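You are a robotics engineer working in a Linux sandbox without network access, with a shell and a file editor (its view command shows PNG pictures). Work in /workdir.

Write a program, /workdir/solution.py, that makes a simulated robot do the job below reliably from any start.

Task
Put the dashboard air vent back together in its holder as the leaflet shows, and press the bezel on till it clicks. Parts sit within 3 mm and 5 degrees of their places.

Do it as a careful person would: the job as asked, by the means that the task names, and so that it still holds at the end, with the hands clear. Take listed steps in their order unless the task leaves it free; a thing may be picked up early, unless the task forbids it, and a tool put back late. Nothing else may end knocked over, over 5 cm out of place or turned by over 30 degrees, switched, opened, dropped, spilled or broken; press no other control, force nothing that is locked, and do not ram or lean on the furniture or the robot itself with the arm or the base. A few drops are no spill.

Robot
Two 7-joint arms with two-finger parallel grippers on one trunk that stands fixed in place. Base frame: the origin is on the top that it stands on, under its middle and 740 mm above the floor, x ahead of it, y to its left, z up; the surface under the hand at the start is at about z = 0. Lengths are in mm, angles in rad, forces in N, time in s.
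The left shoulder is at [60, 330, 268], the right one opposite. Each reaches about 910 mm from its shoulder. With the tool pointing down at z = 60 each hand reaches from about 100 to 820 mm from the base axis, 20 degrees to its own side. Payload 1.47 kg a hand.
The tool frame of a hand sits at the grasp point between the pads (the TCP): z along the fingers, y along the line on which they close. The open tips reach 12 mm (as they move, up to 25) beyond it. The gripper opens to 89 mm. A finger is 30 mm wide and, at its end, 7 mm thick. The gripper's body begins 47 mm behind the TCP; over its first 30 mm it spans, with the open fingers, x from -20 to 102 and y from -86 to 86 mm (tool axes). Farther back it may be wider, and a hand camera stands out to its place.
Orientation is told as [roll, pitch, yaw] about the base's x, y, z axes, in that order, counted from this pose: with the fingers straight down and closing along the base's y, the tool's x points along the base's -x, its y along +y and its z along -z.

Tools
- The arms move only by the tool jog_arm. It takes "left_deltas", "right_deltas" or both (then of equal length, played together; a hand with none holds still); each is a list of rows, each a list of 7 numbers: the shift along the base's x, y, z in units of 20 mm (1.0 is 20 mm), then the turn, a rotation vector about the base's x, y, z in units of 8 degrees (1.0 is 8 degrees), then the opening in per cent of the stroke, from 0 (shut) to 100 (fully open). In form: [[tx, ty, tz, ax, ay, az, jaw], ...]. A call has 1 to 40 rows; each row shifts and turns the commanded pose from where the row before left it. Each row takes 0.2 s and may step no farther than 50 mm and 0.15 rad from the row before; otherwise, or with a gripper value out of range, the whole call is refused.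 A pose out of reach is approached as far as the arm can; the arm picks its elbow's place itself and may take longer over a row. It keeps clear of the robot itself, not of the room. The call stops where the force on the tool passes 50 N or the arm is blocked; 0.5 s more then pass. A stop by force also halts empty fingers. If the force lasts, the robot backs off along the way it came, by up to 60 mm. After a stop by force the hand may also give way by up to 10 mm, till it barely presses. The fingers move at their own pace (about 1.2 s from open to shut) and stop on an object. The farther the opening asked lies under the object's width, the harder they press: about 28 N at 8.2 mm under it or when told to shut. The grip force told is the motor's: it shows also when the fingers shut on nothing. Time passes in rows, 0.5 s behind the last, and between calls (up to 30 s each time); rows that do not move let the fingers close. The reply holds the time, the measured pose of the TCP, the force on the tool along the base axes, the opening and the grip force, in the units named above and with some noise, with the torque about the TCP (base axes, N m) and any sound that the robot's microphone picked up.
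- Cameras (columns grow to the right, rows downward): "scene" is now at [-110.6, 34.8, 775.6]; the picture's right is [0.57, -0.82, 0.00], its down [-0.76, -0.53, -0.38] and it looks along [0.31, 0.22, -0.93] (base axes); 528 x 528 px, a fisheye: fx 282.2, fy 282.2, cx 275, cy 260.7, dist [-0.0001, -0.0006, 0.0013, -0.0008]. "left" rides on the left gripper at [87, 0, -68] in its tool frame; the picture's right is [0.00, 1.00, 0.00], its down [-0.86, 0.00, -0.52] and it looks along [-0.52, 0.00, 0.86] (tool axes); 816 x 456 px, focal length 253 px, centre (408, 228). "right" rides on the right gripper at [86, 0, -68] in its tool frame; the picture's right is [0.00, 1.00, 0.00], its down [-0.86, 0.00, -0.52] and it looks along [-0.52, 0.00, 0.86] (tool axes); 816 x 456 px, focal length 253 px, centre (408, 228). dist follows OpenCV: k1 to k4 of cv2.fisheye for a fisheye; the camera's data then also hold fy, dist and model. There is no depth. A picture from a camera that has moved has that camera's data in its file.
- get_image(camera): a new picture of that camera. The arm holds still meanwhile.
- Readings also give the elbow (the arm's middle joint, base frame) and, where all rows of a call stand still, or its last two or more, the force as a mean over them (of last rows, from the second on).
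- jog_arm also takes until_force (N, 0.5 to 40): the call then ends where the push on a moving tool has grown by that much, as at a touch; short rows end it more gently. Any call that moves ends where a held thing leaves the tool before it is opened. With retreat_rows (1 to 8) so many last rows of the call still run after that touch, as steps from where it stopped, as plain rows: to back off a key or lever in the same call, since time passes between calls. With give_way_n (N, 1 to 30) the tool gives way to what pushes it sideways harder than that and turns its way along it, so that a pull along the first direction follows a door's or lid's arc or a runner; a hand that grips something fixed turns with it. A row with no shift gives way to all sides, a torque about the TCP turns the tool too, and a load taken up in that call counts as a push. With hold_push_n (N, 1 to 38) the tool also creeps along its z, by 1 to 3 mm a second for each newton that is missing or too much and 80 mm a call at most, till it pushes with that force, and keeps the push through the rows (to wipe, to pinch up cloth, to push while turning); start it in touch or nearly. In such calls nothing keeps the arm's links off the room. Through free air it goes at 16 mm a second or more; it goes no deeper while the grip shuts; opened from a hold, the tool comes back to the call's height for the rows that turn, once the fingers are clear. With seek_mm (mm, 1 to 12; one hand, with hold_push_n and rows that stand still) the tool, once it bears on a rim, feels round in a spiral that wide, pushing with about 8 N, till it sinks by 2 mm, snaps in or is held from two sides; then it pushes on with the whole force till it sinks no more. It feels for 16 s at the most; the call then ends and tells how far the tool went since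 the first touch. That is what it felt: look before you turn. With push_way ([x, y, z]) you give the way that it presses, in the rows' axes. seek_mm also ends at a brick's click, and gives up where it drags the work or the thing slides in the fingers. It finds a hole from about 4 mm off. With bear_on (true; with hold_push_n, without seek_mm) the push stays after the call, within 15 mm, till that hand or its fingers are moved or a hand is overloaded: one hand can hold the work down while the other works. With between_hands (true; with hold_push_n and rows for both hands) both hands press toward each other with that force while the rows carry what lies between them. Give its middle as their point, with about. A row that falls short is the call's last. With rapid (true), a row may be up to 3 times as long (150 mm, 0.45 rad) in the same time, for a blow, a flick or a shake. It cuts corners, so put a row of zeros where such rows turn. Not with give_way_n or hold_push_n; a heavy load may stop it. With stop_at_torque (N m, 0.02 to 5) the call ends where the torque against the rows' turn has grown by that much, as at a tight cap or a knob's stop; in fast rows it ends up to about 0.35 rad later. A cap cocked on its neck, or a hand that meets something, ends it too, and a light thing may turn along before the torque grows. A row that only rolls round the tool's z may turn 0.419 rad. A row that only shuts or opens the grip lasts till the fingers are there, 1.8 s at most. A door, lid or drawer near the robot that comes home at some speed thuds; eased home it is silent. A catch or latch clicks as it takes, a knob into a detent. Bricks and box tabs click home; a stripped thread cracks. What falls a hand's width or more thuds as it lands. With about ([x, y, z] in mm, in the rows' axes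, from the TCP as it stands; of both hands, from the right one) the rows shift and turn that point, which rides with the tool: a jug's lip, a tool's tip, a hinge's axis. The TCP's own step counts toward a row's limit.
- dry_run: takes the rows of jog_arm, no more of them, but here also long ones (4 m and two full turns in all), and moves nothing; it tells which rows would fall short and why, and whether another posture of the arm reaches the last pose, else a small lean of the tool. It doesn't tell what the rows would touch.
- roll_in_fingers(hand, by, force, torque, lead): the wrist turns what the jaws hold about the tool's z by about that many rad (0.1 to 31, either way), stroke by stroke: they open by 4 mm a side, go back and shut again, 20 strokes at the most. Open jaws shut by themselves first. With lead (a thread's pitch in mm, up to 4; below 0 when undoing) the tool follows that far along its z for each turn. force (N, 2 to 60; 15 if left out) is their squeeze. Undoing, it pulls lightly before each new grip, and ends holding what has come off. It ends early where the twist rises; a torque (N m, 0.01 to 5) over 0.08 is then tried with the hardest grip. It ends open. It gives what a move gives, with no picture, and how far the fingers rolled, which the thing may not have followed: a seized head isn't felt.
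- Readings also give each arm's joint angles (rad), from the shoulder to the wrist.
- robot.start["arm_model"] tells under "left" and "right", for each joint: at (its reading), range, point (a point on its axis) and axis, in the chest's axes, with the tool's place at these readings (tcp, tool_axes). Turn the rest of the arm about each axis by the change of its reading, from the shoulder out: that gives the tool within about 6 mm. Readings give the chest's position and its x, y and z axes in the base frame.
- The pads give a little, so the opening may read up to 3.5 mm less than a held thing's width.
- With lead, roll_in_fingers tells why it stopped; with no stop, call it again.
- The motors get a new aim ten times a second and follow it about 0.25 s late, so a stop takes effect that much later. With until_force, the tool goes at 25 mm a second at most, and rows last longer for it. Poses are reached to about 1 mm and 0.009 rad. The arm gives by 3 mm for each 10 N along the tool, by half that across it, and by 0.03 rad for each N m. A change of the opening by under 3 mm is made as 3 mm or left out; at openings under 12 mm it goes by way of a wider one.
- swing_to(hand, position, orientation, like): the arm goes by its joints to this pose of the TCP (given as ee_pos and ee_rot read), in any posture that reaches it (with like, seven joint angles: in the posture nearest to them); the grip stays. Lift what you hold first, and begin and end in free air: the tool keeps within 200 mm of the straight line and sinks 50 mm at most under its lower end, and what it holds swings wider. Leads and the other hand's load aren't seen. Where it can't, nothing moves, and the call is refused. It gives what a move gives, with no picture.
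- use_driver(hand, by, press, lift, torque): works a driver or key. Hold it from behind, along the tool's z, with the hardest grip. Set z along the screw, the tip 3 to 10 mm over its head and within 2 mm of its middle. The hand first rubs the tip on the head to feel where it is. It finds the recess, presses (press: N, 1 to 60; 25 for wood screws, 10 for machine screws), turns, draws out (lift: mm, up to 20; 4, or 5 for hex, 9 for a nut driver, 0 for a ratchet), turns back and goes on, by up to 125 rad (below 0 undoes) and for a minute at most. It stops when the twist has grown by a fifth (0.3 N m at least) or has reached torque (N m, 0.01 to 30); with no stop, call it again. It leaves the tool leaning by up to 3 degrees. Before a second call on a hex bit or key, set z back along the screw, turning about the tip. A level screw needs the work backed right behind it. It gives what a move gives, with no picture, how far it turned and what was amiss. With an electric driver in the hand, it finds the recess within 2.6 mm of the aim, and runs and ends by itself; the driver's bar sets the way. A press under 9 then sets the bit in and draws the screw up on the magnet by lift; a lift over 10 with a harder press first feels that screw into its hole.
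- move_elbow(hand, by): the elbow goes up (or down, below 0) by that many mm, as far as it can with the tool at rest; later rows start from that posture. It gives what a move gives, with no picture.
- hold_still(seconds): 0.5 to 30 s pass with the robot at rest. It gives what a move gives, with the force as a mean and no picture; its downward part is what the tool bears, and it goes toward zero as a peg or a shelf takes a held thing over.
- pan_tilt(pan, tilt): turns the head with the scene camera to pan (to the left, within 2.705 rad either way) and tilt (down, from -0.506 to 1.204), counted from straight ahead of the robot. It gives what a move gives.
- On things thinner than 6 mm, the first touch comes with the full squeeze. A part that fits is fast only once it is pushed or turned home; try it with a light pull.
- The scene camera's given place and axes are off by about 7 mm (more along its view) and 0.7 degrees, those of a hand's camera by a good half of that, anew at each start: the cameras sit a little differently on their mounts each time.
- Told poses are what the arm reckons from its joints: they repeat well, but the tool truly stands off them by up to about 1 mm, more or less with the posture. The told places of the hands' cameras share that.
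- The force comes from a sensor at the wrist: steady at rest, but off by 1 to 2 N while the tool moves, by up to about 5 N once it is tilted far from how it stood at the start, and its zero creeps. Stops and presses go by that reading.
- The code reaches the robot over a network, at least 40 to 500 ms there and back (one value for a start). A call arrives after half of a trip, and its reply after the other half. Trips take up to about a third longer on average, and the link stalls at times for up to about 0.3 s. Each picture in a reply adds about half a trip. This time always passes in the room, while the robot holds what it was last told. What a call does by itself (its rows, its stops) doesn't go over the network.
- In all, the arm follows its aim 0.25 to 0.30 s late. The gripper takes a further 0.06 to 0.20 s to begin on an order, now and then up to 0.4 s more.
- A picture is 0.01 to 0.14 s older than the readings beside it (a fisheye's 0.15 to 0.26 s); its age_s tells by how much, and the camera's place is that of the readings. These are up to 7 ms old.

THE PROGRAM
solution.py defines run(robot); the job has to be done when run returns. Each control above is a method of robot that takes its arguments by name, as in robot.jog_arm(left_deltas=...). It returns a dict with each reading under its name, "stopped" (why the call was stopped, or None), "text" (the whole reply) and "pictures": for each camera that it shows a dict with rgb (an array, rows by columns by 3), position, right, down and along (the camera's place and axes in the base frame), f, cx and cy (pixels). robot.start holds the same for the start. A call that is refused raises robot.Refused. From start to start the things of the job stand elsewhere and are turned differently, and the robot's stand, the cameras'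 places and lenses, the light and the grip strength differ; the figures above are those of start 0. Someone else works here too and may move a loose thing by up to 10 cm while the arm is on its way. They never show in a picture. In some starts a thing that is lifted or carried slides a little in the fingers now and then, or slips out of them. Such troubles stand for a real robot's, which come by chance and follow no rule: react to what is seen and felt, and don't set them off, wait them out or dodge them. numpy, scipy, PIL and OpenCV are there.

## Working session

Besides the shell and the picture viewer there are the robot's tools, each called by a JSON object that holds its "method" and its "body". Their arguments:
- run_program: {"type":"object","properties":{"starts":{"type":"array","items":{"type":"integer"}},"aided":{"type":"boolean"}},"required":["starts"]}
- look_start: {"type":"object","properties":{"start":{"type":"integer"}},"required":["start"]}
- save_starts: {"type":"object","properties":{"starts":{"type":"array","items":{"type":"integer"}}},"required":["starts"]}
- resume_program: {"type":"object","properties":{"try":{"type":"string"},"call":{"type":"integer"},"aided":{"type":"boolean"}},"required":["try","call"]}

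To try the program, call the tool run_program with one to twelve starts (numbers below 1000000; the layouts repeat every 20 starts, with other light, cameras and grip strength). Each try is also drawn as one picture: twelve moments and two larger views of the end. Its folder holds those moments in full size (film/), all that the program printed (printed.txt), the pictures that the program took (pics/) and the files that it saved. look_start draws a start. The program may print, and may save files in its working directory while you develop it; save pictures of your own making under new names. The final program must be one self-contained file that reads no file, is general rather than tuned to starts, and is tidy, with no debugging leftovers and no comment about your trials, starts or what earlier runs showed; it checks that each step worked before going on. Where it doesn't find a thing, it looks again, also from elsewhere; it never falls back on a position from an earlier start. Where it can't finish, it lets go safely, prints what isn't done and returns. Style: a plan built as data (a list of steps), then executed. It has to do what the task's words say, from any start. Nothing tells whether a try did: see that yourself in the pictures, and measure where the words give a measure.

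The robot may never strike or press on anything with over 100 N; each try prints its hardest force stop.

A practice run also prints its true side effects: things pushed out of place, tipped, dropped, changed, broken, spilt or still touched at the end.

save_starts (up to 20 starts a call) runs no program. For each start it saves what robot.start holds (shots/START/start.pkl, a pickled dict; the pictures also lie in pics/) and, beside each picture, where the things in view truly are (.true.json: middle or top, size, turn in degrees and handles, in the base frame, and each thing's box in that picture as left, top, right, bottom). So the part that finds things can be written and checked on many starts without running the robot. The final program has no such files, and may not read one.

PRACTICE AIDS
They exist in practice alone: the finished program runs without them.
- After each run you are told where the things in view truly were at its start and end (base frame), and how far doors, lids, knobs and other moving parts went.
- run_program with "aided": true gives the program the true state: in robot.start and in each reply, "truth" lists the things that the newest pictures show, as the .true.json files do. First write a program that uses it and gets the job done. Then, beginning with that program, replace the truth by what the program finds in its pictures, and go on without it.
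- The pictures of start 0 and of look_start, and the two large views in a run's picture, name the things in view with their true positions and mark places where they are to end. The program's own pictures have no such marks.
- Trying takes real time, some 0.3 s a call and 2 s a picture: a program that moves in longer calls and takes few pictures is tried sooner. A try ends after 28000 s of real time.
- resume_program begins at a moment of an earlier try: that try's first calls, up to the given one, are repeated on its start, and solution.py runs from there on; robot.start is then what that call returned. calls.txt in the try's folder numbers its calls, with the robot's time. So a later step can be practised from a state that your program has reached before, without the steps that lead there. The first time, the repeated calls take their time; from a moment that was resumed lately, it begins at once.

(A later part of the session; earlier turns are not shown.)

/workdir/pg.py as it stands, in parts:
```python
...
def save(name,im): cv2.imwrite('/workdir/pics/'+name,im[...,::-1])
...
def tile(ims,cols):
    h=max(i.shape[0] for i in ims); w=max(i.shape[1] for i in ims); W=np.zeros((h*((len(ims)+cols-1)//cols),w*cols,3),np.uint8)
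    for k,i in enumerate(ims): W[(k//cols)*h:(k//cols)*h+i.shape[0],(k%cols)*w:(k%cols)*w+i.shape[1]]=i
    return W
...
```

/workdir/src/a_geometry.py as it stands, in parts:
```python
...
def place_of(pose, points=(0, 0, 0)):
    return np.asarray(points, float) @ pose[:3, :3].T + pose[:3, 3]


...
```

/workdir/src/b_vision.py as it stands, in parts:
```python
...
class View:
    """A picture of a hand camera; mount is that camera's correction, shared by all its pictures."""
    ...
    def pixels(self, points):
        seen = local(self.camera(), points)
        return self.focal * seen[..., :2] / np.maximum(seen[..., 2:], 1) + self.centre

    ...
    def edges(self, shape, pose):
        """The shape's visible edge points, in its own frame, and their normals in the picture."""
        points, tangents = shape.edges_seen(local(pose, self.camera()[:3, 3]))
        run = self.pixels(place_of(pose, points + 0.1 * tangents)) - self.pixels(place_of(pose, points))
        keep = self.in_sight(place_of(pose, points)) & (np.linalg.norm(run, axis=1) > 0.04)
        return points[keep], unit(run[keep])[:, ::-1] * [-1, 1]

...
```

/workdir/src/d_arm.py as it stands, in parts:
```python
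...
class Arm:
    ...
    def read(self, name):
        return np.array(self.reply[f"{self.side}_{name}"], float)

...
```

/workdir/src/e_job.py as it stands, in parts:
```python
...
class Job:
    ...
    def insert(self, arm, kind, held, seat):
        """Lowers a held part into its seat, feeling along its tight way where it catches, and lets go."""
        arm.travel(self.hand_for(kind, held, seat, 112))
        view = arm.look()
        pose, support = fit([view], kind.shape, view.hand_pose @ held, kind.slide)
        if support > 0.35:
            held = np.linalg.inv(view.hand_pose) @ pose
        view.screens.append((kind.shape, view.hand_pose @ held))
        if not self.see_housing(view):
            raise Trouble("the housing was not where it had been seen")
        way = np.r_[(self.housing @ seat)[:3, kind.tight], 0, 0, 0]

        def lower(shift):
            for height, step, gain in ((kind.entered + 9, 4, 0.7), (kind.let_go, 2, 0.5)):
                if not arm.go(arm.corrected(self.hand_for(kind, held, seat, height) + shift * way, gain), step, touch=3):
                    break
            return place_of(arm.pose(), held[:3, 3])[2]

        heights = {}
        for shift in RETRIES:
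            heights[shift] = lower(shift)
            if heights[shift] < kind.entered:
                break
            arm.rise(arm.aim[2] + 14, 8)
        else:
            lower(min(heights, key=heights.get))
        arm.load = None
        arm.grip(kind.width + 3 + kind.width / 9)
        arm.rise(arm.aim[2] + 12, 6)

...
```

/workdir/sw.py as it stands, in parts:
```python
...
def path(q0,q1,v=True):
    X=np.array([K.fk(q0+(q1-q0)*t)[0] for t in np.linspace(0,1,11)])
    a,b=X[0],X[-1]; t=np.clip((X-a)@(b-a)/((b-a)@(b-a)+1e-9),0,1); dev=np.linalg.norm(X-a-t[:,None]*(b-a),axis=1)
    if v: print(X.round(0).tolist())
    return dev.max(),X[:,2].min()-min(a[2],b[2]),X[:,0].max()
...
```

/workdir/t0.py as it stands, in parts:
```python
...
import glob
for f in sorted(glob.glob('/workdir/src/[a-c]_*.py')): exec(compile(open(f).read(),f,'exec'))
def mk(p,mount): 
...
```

{"method": "run_program", "body": {"starts": [16,4,7,9], "aided": true}}

```text
start 16: the program ran to its end; ended at 248 s after 183 calls; force stops 0; side effects: none; picture: runs/015_start16/film.png
truly, at the start (base frame, mm): silver slat middle [155.0, 532.0, 15.0], turned -90.0 degrees; silver slat middle [200.0, 532.0, 15.0], turned -90.0 degrees; silver slat middle [245.0, 532.0, 15.0], turned -90.0 degrees; silver slat middle [155.0, 448.0, 15.0], turned -90.0 degrees; silver slat middle [200.0, 448.0, 15.0], turned -90.0 degrees; silver slat middle [245.0, 448.0, 15.0], turned -90.0 degrees; white vane middle [138.0, -18.0, 15.0], turned -67.0 degrees; white vane middle [175.0, -2.0, 15.0], turned -67.0 degrees; red thumb wheel middle [204.0, -118.0, 22.0], turned -67.0 degrees; black bezel middle [256.0, -5.0, 11.0], turned -67.0 degrees; air vent leaflet middle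 [512.0, 170.0, 133.0], turned -87.0 degrees; garage door section middle [777.0, 139.0, 427.0], turned to -0.0 degrees (shut 0.0, open 95.0); grey parts tray middle [214.0, -23.0, 7.0], turned -67.0 degrees; vent housing middle [200.0, 250.0, 51.0], turned -90.0 degrees
truly, at the end (base frame, mm): silver slat middle [285.0, 381.0, 2.0], turned -146.0 degrees; silver slat middle [218.0, 535.0, 6.0], turned -90.0 degrees; silver slat middle [246.0, 531.0, 15.0], turned -90.0 degrees; silver slat middle [105.0, 480.0, 2.0], turned -65.0 degrees; silver slat middle [201.0, 449.0, 15.0], turned -90.0 degrees; silver slat middle [245.0, 453.0, 15.0], turned -90.0 degrees; white vane middle [200.0, 260.0, 57.0], turned -90.0 degrees; white vane middle [154.0, -8.0, 6.0], turned -65.0 degrees; red thumb wheel middle [204.0, -118.0, 22.0], turned -67.0 degrees; black bezel middle [257.0, -4.0, 11.0], turned -69.0 degrees; blue parts tray middle [200.0, 490.0, 6.0], turned -90.0 degrees; vent housing middle [200.0, 250.0, 51.0], turned -90.0 degrees; vent holder middle [200.0, 250.0, 19.0], turned -90.0 degrees; grey parts tray middle [214.0, -23.0, 7.0], turned -67.0 degrees; teal towel middle [453.0, -295.0, 20.0], its own corners [[473.0, -291.0, 1.0], [523.0, -354.0, 1.0], [467.0, -334.0, 51.0], [386.0, -200.0, 1.0]], 29% lying open; air vent leaflet middle [512.0, 170.0, 133.0], turned -87.0 degrees
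truly, parts that move: garage door section turns from 0 (shut) to 95 (open) degrees: -0 at the start, -0 to -0 on the way, -0 at the end

start 4: the program ran to its end; ended at 260 s after 176 calls; force stops 0; side effects: vent wheel on the floor; picture: runs/015_start4/film.png
truly, at the start (base frame, mm): silver slat middle [207.0, 435.0, 15.0], turned -94.0 degrees; silver slat middle [252.0, 432.0, 15.0], turned -94.0 degrees; silver slat middle [297.0, 428.0, 15.0], turned -94.0 degrees; silver slat middle [200.0, 351.0, 15.0], turned -94.0 degrees; silver slat middle [245.0, 348.0, 15.0], turned -94.0 degrees; silver slat middle [290.0, 344.0, 15.0], turned -94.0 degrees; white vane middle [187.0, -76.0, 15.0], turned -90.0 degrees; white vane middle [227.0, -76.0, 15.0], turned -90.0 degrees; red thumb wheel middle [209.0, -194.0, 22.0], turned -90.0 degrees; black bezel middle [301.0, -110.0, 11.0], turned -90.0 degrees; air vent leaflet middle [546.0, 122.0, 133.0], turned -86.0 degrees; vent housing middle [250.0, 150.0, 51.0], turned -90.0 degrees; vent holder middle [250.0, 150.0, 19.0], turned -90.0 degrees; grey parts tray middle [255.0, -110.0, 7.0], turned -90.0 degrees
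truly, at the end (base frame, mm): silver slat middle [227.0, 434.0, 6.0], turned -108.0 degrees; silver slat middle [227.0, 439.0, 9.0], turned -80.0 degrees; silver slat middle [296.0, 429.0, 15.0], turned -94.0 degrees; silver slat middle [199.0, 351.0, 15.0], turned -94.0 degrees; silver slat middle [250.0, 188.0, 22.0], turned 119.0 degrees; silver slat middle [249.0, 147.0, 23.0], turned 104.0 degrees; white vane middle [204.0, -76.0, 6.0], turned -89.0 degrees; white vane middle [258.0, -78.0, 6.0], turned -91.0 degrees; red thumb wheel middle [-515.0, 562.0, -726.0], turned 17.0 degrees; black bezel middle [302.0, -108.0, 11.0], turned -90.0 degrees; vent housing middle [250.0, 150.0, 51.0], turned -90.0 degrees; vent holder middle [250.0, 150.0, 19.0], turned -90.0 degrees; grey parts tray middle [255.0, -110.0, 7.0], turned -90.0 degrees; blue parts tray middle [248.0, 390.0, 6.0], turned -94.0 degrees; air vent leaflet middle [546.0, 122.0, 133.0], turned -86.0 degrees; teal towel middle [503.0, -395.0, 20.0], its own corners [[523.0, -391.0, 1.0], [573.0, -454.0, 1.0], [517.0, -434.0, 51.0], [436.0, -300.0, 1.0]], 29% lying open

start 7: the program ran to its end; ended at 248 s after 182 calls; force stops 0; side effects: none; picture: runs/015_start7/film.png
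truly, at the start (base frame, mm): silver slat middle [204.0, 435.0, 15.0], turned -89.0 degrees; silver slat middle [249.0, 436.0, 15.0], turned -89.0 degrees; silver slat middle [294.0, 437.0, 15.0], turned -89.0 degrees; silver slat middle [206.0, 351.0, 15.0], turned -89.0 degrees; silver slat middle [251.0, 352.0, 15.0], turned -89.0 degrees; silver slat middle [296.0, 353.0, 15.0], turned -89.0 degrees; white vane middle [187.0, -76.0, 15.0], turned -90.0 degrees; white vane middle [227.0, -76.0, 15.0], turned -90.0 degrees; red thumb wheel middle [209.0, -194.0, 22.0], turned -90.0 degrees; black bezel middle [301.0, -110.0, 11.0], turned -90.0 degrees; air vent leaflet middle [543.0, 185.0, 133.0], turned -93.0 degrees; vent housing middle [250.0, 150.0, 51.0], turned -90.0 degrees; grey parts tray middle [255.0, -110.0, 7.0], turned -90.0 degrees; vent holder middle [250.0, 150.0, 19.0], turned -90.0 degrees; garage door section middle [826.0, 39.0, 427.0], turned to -0.0 degrees (shut 0.0, open 95.0)
truly, at the end (base frame, mm): silver slat middle [205.0, 434.0, 15.0], turned -89.0 degrees; silver slat middle [276.0, 285.0, 9.0], turned 117.0 degrees; silver slat middle [312.0, 449.0, 9.0], turned -89.0 degrees; silver slat middle [184.0, 352.0, 13.0], turned -67.0 degrees; silver slat middle [249.0, 155.0, 70.0], turned 180.0 degrees; silver slat middle [299.0, 314.0, 11.0], turned -39.0 degrees; white vane middle [145.0, -76.0, 2.0], turned -89.0 degrees; white vane middle [178.0, -74.0, 11.0], turned -90.0 degrees; red thumb wheel middle [205.0, -40.0, 22.0], turned 92.0 degrees; black bezel middle [298.0, -112.0, 11.0], turned -90.0 degrees; blue parts tray middle [251.0, 394.0, 6.0], turned -89.0 degrees; vent housing middle [250.0, 150.0, 51.0],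 turned -90.0 degrees; grey parts tray middle [255.0, -110.0, 7.0], turned -90.0 degrees; vent holder middle [250.0, 150.0, 19.0], turned -90.0 degrees; air vent leaflet middle [543.0, 185.0, 133.0], turned -93.0 degrees; teal towel middle [503.0, -395.0, 20.0], its own corners [[523.0, -391.0, 1.0], [573.0, -454.0, 1.0], [517.0, -434.0, 51.0], [436.0, -300.0, 1.0]], 29% lying open
truly, parts that move: garage door section turns from 0 (shut) to 95 (open) degrees: -0 at the start, -0 to -0 on the way, -0 at the end

start 9: the program ran to its end; ended at 275 s after 179 calls; force stops 0; side effects: none; picture: runs/015_start9/film.png
truly, at the start (base frame, mm): silver slat middle [194.0, 429.0, 15.0], turned -84.0 degrees; silver slat middle [238.0, 434.0, 15.0], turned -84.0 degrees; silver slat middle [283.0, 438.0, 15.0], turned -84.0 degrees; silver slat middle [202.0, 346.0, 15.0], turned -84.0 degrees; silver slat middle [247.0, 350.0, 15.0], turned -84.0 degrees; silver slat middle [291.0, 355.0, 15.0], turned -84.0 degrees; white vane middle [187.0, -76.0, 15.0], turned -90.0 degrees; white vane middle [227.0, -76.0, 15.0], turned -90.0 degrees; red thumb wheel middle [209.0, -194.0, 22.0], turned -90.0 degrees; black bezel middle [293.0, -126.0, 11.0], turned -81.0 degrees; air vent leaflet middle [554.0, 76.0, 133.0], turned -88.0 degrees; vent housing middle [250.0, 150.0, 51.0], turned -90.0 degrees; vent holder middle [250.0, 150.0, 19.0], turned -90.0 degrees; grey parts tray middle [255.0, -110.0, 7.0], turned -90.0 degrees; garage door section middle [826.0, 39.0, 427.0], turned to -0.0 degrees (shut 0.0, open 95.0)
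truly, at the end (base frame, mm): silver slat middle [220.0, 438.0, 6.0], turned -82.0 degrees; silver slat middle [208.0, 422.0, 8.0], turned -80.0 degrees; silver slat middle [266.0, 427.0, 8.0], turned -128.0 degrees; silver slat middle [201.0, 346.0, 15.0], turned -84.0 degrees; silver slat middle [244.0, 363.0, 15.0], turned -83.0 degrees; silver slat middle [406.0, 353.0, 2.0], turned -44.0 degrees; white vane middle [219.0, 24.0, 18.0], turned -47.0 degrees; white vane middle [243.0, -81.0, 10.0], turned -80.0 degrees; red thumb wheel middle [254.0, 133.0, 34.0], turned -112.0 degrees; black bezel middle [301.0, -22.0, 28.0], turned -86.0 degrees; grey parts tray middle [255.0, -110.0, 7.0], turned -90.0 degrees; blue parts tray middle [241.0, 392.0, 6.0], turned -84.0 degrees; vent housing middle [250.0, 151.0, 51.0], turned -90.0 degrees; vent holder middle [250.0, 150.0, 19.0], turned -90.0 degrees; air vent leaflet middle [554.0, 76.0, 133.0], turned -88.0 degrees; teal towel middle [503.0, -395.0, 20.0], its own corners [[523.0, -391.0, 1.0], [573.0, -454.0, 1.0], [517.0, -434.0, 51.0], [436.0, -300.0, 1.0]], 29% lying open
truly, parts that move: garage door section turns from 0 (shut) to 95 (open) degrees: -0 at the start, -0 to -0 on the way, -0 at the end
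```

```bash
cd /workdir; for s in 16 4 7 9; do echo == $s; grep -E "dropped|REST|trouble|missed|blocked|##" runs/015_start$s/out.txt | cut -c1-150; done
```

```text
== 16
   8.0 ## Done: unfold the left arm
  12.6 ## Done: find the housing in its holder
  44.8 dropped white vane [138.0, -18.0, 15.0] hand [199.  249.5 146.5] None
  56.6 dropped white vane [175.0, -2.0, 15.0] hand [175.1  -2.  148.3] None
  68.0 dropped red thumb wheel [204.0, -118.0, 22.0] hand [ 204.3 -118.   110.2] None
  82.0 dropped black bezel [256.0, -5.0, 11.0] hand [256.1  -5.6 149.1] None
  88.6 REST white vane [200.0, 260.0, 57.0] yaw -90.0 tilt 25 [18.0, 95.0]
  95.9 REST white vane [154.0, -8.0, 6.0] yaw -65.0 tilt 86 [3.0, 9.0]
 103.7 REST red thumb wheel [204.0, -118.0, 22.0] yaw -67.0 tilt 5 [2.0, 42.0]
 109.8 REST black bezel [257.0, -4.0, 11.0] yaw -69.0 tilt 0 [4.0, 18.0]
 146.2 dropped silver slat [155.0, 532.0, 15.0] hand [244.2 362.  147.5] None
 157.4 dropped silver slat [200.0, 532.0, 15.0] hand [199.6 531.5 148. ] None
 167.7 dropped silver slat [245.0, 532.0, 15.0] hand [244.4 531.8 112.9] None
 179.7 dropped silver slat [155.0, 448.0, 15.0] hand [155.1 447.6 148.1] None
 190.0 dropped silver slat [200.0, 448.0, 15.0] hand [199.7 448.7 147.7] None
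 201.4 dropped silver slat [245.0, 448.0, 15.0] hand [256.3 390.4 105.7] None
 209.8 REST silver slat [285.0, 381.0, 2.0] yaw -146.0 tilt 86 [-1.0, 5.0]
 216.2 REST silver slat [218.0, 535.0, 6.0] yaw -90.0 tilt 86 [3.0, 9.0]
 222.7 REST silver slat [246.0, 531.0, 15.0] yaw -90.0 tilt 5 [4.0, 26.0]
 229.1 REST silver slat [105.0, 480.0, 2.0] yaw -65.0 tilt 86 [-1.0, 5.0]
 236.0 REST silver slat [201.0, 449.0, 15.0] yaw -90.0 tilt 0 [4.0, 26.0]
 241.8 REST silver slat [245.0, 453.0, 15.0] yaw -90.0 tilt 1 [4.0, 26.0]
 248.2 ## Done: drops
== 4
   8.4 ## Done: unfold the left arm
  12.4 ## Done: find the housing in its holder
  45.1 dropped white vane [187.0, -76.0, 15.0] hand [186.4 -75.6 129.9] None
  59.1 dropped white vane [227.0, -76.0, 15.0] hand [243.3  -4.5 148. ] None
  72.1 dropped red thumb wheel [209.0, -194.0, 22.0] hand [ 208.5 -194.   148.8] None
  87.3 dropped black bezel [301.0, -110.0, 11.0] hand [305.  -48.1 147.8] None
  95.4 REST white vane [204.0, -76.0, 6.0] yaw -89.0 tilt 86 [3.0, 9.0]
 101.5 REST white vane [258.0, -78.0, 6.0] yaw -91.0 tilt 86 [3.0, 9.0]
 108.7 REST red thumb wheel [-501.0, 566.0, -726.0] yaw 17.0 tilt 99 [-750.0, -702.0]
 108.7 REST black bezel [302.0, -108.0, 11.0] yaw -90.0 tilt 0 [4.0, 18.0]
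 150.8 dropped silver slat [207.0, 435.0, 15.0] hand [206.6 435.5 147.6] None
 163.1 dropped silver slat [252.0, 432.0, 15.0] hand [252.1 432.4 148.4] None
 174.0 dropped silver slat [297.0, 428.0, 15.0] hand [297.5 427.9 148.4] None
 181.8 blocked silver slat
 195.4 dropped silver slat [245.0, 348.0, 15.0] hand [264.4 190.1 147.5] None
 211.1 dropped silver slat [290.0, 344.0, 15.0] hand [251.2 150.7 148.7] None
 220.7 REST silver slat [227.0, 434.0, 6.0] yaw -108.0 tilt 86 [3.0, 9.0]
 227.1 REST silver slat [227.0, 439.0, 9.0] yaw -80.0 tilt 93 [4.0, 13.0]
 235.0 REST silver slat [296.0, 429.0, 15.0] yaw -94.0 tilt 7 [4.0, 26.0]
 241.9 REST silver slat [199.0, 351.0, 15.0] yaw -94.0 tilt 0 [4.0, 26.0]
 244.2 REST silver slat [250.0, 188.0, 22.0] yaw 119.0 tilt 86 [19.0, 25.0]
 252.3 REST silver slat [249.0, 147.0, 23.0] yaw 104.0 tilt 96 [19.0, 26.0]
 259.2 ## Done: drops
== 7
   8.0 ## Done: unfold the left arm
  12.0 ## Done: find the housing in its holder
  42.2 dropped white vane [187.0, -76.0, 15.0] hand [186.4 -76.5 147.7] None
  53.9 dropped white vane [227.0, -76.0, 15.0] hand [243.8  -3.3 147.2] None
  69.3 dropped red thumb wheel [209.0, -194.0, 22.0] hand [258.7 111.8 147.7] None
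  82.4 dropped black bezel [301.0, -110.0, 11.0] hand [ 301.7 -109.6  148.7] None
  89.0 REST white vane [145.0, -76.0, 2.0] yaw -89.0 tilt 86 [-1.0, 5.0]
  94.5 REST white vane [178.0, -74.0, 11.0] yaw -90.0 tilt 122 [3.0, 18.0]
 101.1 REST red thumb wheel [205.0, -40.0, 22.0] yaw 92.0 tilt 64 [-2.0, 46.0]
 107.6 REST black bezel [298.0, -112.0, 11.0] yaw -90.0 tilt 0 [4.0, 18.0]
 144.3 dropped silver slat [204.0, 435.0, 15.0] hand [204.2 434.7 111.8] None
 157.3 dropped silver slat [249.0, 436.0, 15.0] hand [297.  299.3 148.3] None
 168.9 dropped silver slat [294.0, 437.0, 15.0] hand [293.9 437.1 147.9] None
 179.6 dropped silver slat [206.0, 351.0, 15.0] hand [205.7 350.8 112.6] None
 194.7 dropped silver slat [251.0, 352.0, 15.0] hand [249.5 149.2 149.2] None
 208.3 dropped silver slat [296.0, 353.0, 15.0] hand [301.8 301.  147.7] None
 215.8 REST silver slat [205.0, 434.0, 15.0] yaw -89.0 tilt 0 [4.0, 26.0]
 222.1 REST silver slat [276.0, 285.0, 9.0] yaw 117.0 tilt 95 [-1.0, 19.0]
 229.3 REST silver slat [312.0, 449.0, 9.0] yaw -89.0 tilt 113 [3.0, 15.0]
 235.0 REST silver slat [184.0, 352.0, 13.0] yaw -67.0 tilt 88 [11.0, 16.0]
 235.0 REST silver slat [249.0, 155.0, 70.0] yaw 180.0 tilt 0 [59.0, 81.0]
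 241.8 REST silver slat [299.0, 314.0, 11.0] yaw -39.0 tilt 78 [2.0, 19.0]
 248.3 ## Done: drops
== 9
   9.7 ## Done: unfold the left arm
  14.6 ## Done: find the housing in its holder
  50.0 dropped white vane [187.0, -76.0, 15.0] hand [233.3  73.1 146.7] None
  61.8 dropped white vane [227.0, -76.0, 15.0] hand [227.2 -75.7 149. ] None
  77.5 dropped red thumb wheel [209.0, -194.0, 22.0] hand [249.7 149.9 147.1] None
  93.3 dropped black bezel [293.0, -126.0, 11.0] hand [291.3  42.7 148.7] None
 103.3 REST white vane [219.0, 24.0, 18.0] yaw -47.0 tilt 81 [5.0, 30.0]
 110.8 REST white vane [243.0, -81.0, 10.0] yaw -80.0 tilt 99 [3.0, 18.0]
 118.3 REST red thumb wheel [254.0, 133.0, 34.0] yaw -112.0 tilt 59 [10.0, 58.0]
 125.1 REST black bezel [301.0, -22.0, 28.0] yaw -86.0 tilt 11 [4.0, 52.0]
 168.3 dropped silver slat [194.0, 429.0, 15.0] hand [193.4 428.7 147.1] None
 180.1 dropped silver slat [238.0, 434.0, 15.0] hand [238.6 434.4 130.7] None
 192.5 dropped silver slat [283.0, 438.0, 15.0] hand [283.2 437.9 148.5] None
 200.6 blocked silver slat
 212.3 dropped silver slat [247.0, 350.0, 15.0] hand [247.6 349.7 148. ] None
 224.8 dropped silver slat [291.0, 355.0, 15.0] hand [290.7 355.8 148.3] None
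 232.3 REST silver slat [220.0, 438.0, 6.0] yaw -82.0 tilt 92 [4.0, 9.0]
 239.7 REST silver slat [208.0, 422.0, 8.0] yaw -80.0 tilt 103 [3.0, 12.0]
 247.2 REST silver slat [266.0, 427.0, 8.0] yaw -128.0 tilt 105 [3.0, 13.0]
 254.1 REST silver slat [201.0, 346.0, 15.0] yaw -84.0 tilt 0 [4.0, 26.0]
 259.0 REST silver slat [244.0, 363.0, 15.0] yaw -83.0 tilt 0 [4.0, 26.0]
 266.3 REST silver slat [406.0, 353.0, 2.0] yaw -44.0 tilt 86 [-1.0, 5.0]
 274.6 ## Done: drops
```

View /workdir/runs/015_start7/film.png

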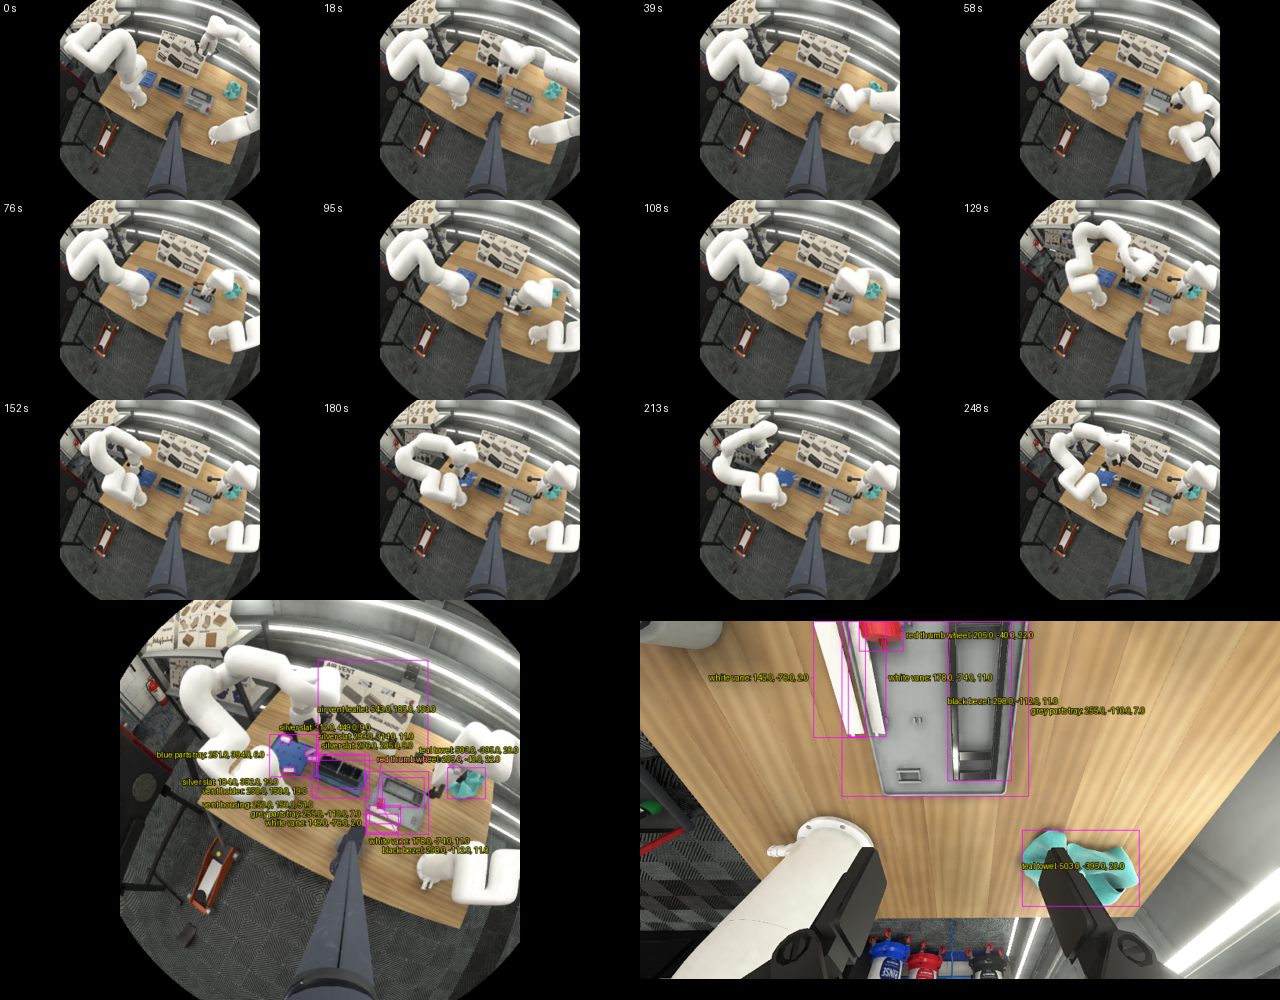

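```bash
cd /workdir && for f in runs/013_start16/out.txt runs/013_start17/out.txt runs/013_start3/out.txt runs/011_start17/printed.txt runs/009_start0/printed.txt; do echo == $f; grep -B2 -A3 "left the tool" $f | cut -c1-230; done
```

```text
== runs/013_start16/out.txt
   F [ 0.4  0.1 -0.3] [ 0.   0.1 -0. ]
   held lifted [-5.   0.3 48.2] tilt 2 yaw -90.0 w 2.8 0.3
      ! 281.6 stopped in row 1 (left hand): the held thing left the tool; the commanded pose is now the 
      resync [154.8 531.7  85.8] [ 0.   0.  -1.6]
   LOST slat [([155.0, 525.0, 15.0], -90.0, 0)]
      ! 283.1 stops so far: 1
== runs/013_start17/out.txt
   F [ 0.1  0.1 -0.1] [0. 0. 0.]
   held lifted [ 1.  -0.5 26.2] tilt 1 yaw -101.0 w 3.1 25.1
      ! 203.9 stopped in row 5 (left hand): the held thing left the tool; the commanded pose is now the 
      resync [250.8 399.7 147.7] [ 0.   0.  -1.9]
   LOST slat [([207.0, 439.0, 15.0], -101.0, 9), ([230.0, 440.0, 6.0], 87.0, 86), ([249.0, 175.0, 70.0], -180.0, 0), ([192.0, 357.0, 15.0], -101.0, 0), ([249.0, 132.0, 70.0], -180.0, 0), ([249.0, 112.0, 70.0], -180.0, 0)]
SLAT 5 [208. 439.  15.] [ 1.1 -0.8 -1.   2.7  2.4 -1.1 -1.3]
== runs/013_start3/out.txt
   held gripped [-0.4  0.1 25.6] tilt 0 yaw -89.0 w 3.2 24.7
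   F [ 0.1 -0.3  1.3] [0.1 0.  0. ]
      ! 42.1 stopped in row 3 (right hand): the held thing left the tool; the commanded pose is now the
      resync [186.5 -88.3  65.8] [ 0.   0.  -1.6]
   held lifted [ 0.2 -0.6 50.8] tilt 0 yaw -89.0 w 0.0 23.4
   LOST vane [([186.0, -88.0, 15.0], -89.0, 0), ([262.0, 165.0, 46.0], -90.0, 0)]
--
   held gripped [-0.3  0.1 25. ] tilt 1 yaw -86.0 w 3.2 25.1
   F [-0.1  0.3  0.1] [-0.1 -0.   0. ]
      ! 74.8 stopped in row 3 (left hand): the held thing left the tool; the commanded pose is now the 
      resync [287.9 359.   65.9] [ 0.  -0.  -1.5]
   held lifted [-7.9  0.6 50.9] tilt 1 yaw -86.0 w 0.0 20.7
   LOST slat [([193.0, 437.0, 15.0], -86.0, 0), ([238.0, 440.0, 15.0], -86.0, 0), ([283.0, 443.0, 15.0], -86.0, 0), ([198.0, 353.0, 15.0], -86.0, 0), ([243.0, 356.0, 15.0], -86.0, 0), ([289.0, 351.0, 15.0], -86.0, 1)]
== runs/011_start17/printed.txt
      ! 529.6 heard: snap
   push 24 [-0.21 -0.81] [251.1 152.3 114.1] [ 0.    0.01 -1.57] [-1.5 -5.  24.4] [-0.4   0.16  0.03] 43.3
      ! 531.3 stopped in row 3 (right hand): the held thing left the tool; the commanded pose is now the measured one
[(' slat', [249.0, 216.0, 70.0], 0), (' slat', [249.0, 196.0, 70.0], 0), (' slat', [250.0, 175.0, 70.0], 0), (' slat', [192.0, 357.0, 15.0], 0), (' slat', [250.0, 133.0, 70.0], 0), (' slat', [249.0, 112.0, 70.0], 0), (' vane', [23
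== runs/009_start0/printed.txt
chest axes: [[1.0, 0.0, 0.0], [0.0, 1.0, 0.0], [0.0, 0.0, 1.0]]
head pan, tilt: [0.613, 1.182]
stopped in row 7 (right hand): the held thing left the tool; the commanded pose is now the measured one
['stopped', 'text', 'time_s', 'left_ee_pos', 'left_ee_rot', 'left_wrist_force', 'left_mean force', 'left_torque', 'left_width', 'left_finger_force', 'left_joint angles', 'left_elbow', 'right_ee_pos', 'right_ee_rot', 'right_wrist_f
[('black bezel', [249.0, 151.0, 84.0])]
right to [257.5 151.9 133.9] [ 0.021  0.002 -1.576] -> [259.6 153.1 134.5] [ 0.015  0.002 -1.576] F [0.2, -0.1, 0.5] T [0.02, 0.02, 0.0] w 44.3 0.0 None t 246.2 []
```

```bash
cd /workdir && cat > d2.py <<'EOF'
"""datasets from shim logs"""
import numpy as np,cv2,time,math,glob,pickle,os
from pg import tile,save
np.set_printoptions(precision=2,suppress=True,linewidth=200)
for f in sorted(glob.glob('/workdir/src/[a-c]_*.py')): exec(compile(open(f).read(),f,'exec'))
def load(run):
    L=pickle.load(open(f'/workdir/runs/{run}/log.pkl','rb'))
    P=[p for p in sorted(glob.glob(f'/workdir/runs/{run}/pics/*.png'),key=lambda p:int(os.path.basename(p).split('_')[0])) if not os.path.basename(p).startswith('000')]
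    assert len(P)==len(L),(len(P),len(L))
    for k,(l,p) in enumerate(zip(L,P)): l['file']=p; l['id']=k; l['run']=run
    return L
def mk(l):
    T=l['told']; pic=dict(rgb=cv2.imread(l['file'])[...,::-1],right=T[:3,0],down=T[:3,1],along=T[:3,2],position=T[:3,3],f=l['focal'],cx=l['centre'][0]+.5,cy=l['centre'][1]+.5)
    v=View(pic,l['mount'],l['hand_pose'],l['opening']); v.id=l['id']; return v
def show(v,items,sc=2,crop=25,gam=0.7,at=None):
    im=cv2.resize(((v.rgb/255.)**gam*255).astype(np.uint8),None,fx=sc,fy=sc,interpolation=cv2.INTER_CUBIC); Q=[]
    for shape,pose in items:
        pts,n=v.edges(shape,pose); q=np.round((v.pixels(place_of(pose,pts))+.5)*sc-.5).astype(int); Q.append(q)
        for a in q: im[a[1]:a[1]+1+(sc>3),a[0]:a[0]+1+(sc>3)]=(0,255,0)
    q=np.concatenate(Q) if Q else []
    if at is not None: q=np.round(v.pixels(np.array([at],float))*sc).astype(int)
    if crop and len(q): a=np.maximum(q.min(0)-crop,0); b=q.max(0)+crop; im=im[a[1]:b[1],a[0]:b[0]]
    return im[::-1,::-1]
def over(L,names=('slat','vane','wheel','bezel')):
    """pictures taken right over a thing"""
    out=[]
    for l in L:
        if abs(l['hand_pose'][2,3]-135)>5 or not l['truth']: continue
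        for t in l['truth']:
            if any(n in t['name'] for n in names) and np.hypot(*(np.array(t['centre'][:2])-l['hand_pose'][:2,3]))<4: out.append((l,t)); break
    return out
EOF
cat > u1.py <<'EOF'
from d2 import *
ims=[]
for s in (16,4,7,9):
    L=load(f'015_start{s}'); last=None
    for l,t in over(L,('slat',)):
        if t['tilt']>20 and t['centre']!=last:
            last=t['centre']; v=mk(l); im=show(v,[],2,130,at=t['centre']).copy(); cv2.putText(im,f"{s}/{l['id']} z{t['centre'][2]} t{t['tilt']}",(2,12),0,0.45,(255,255,0),1); ims.append(im)
save('u1.png',tile(ims,5))
EOF
python3 u1.py
```

```text
(no output)
```

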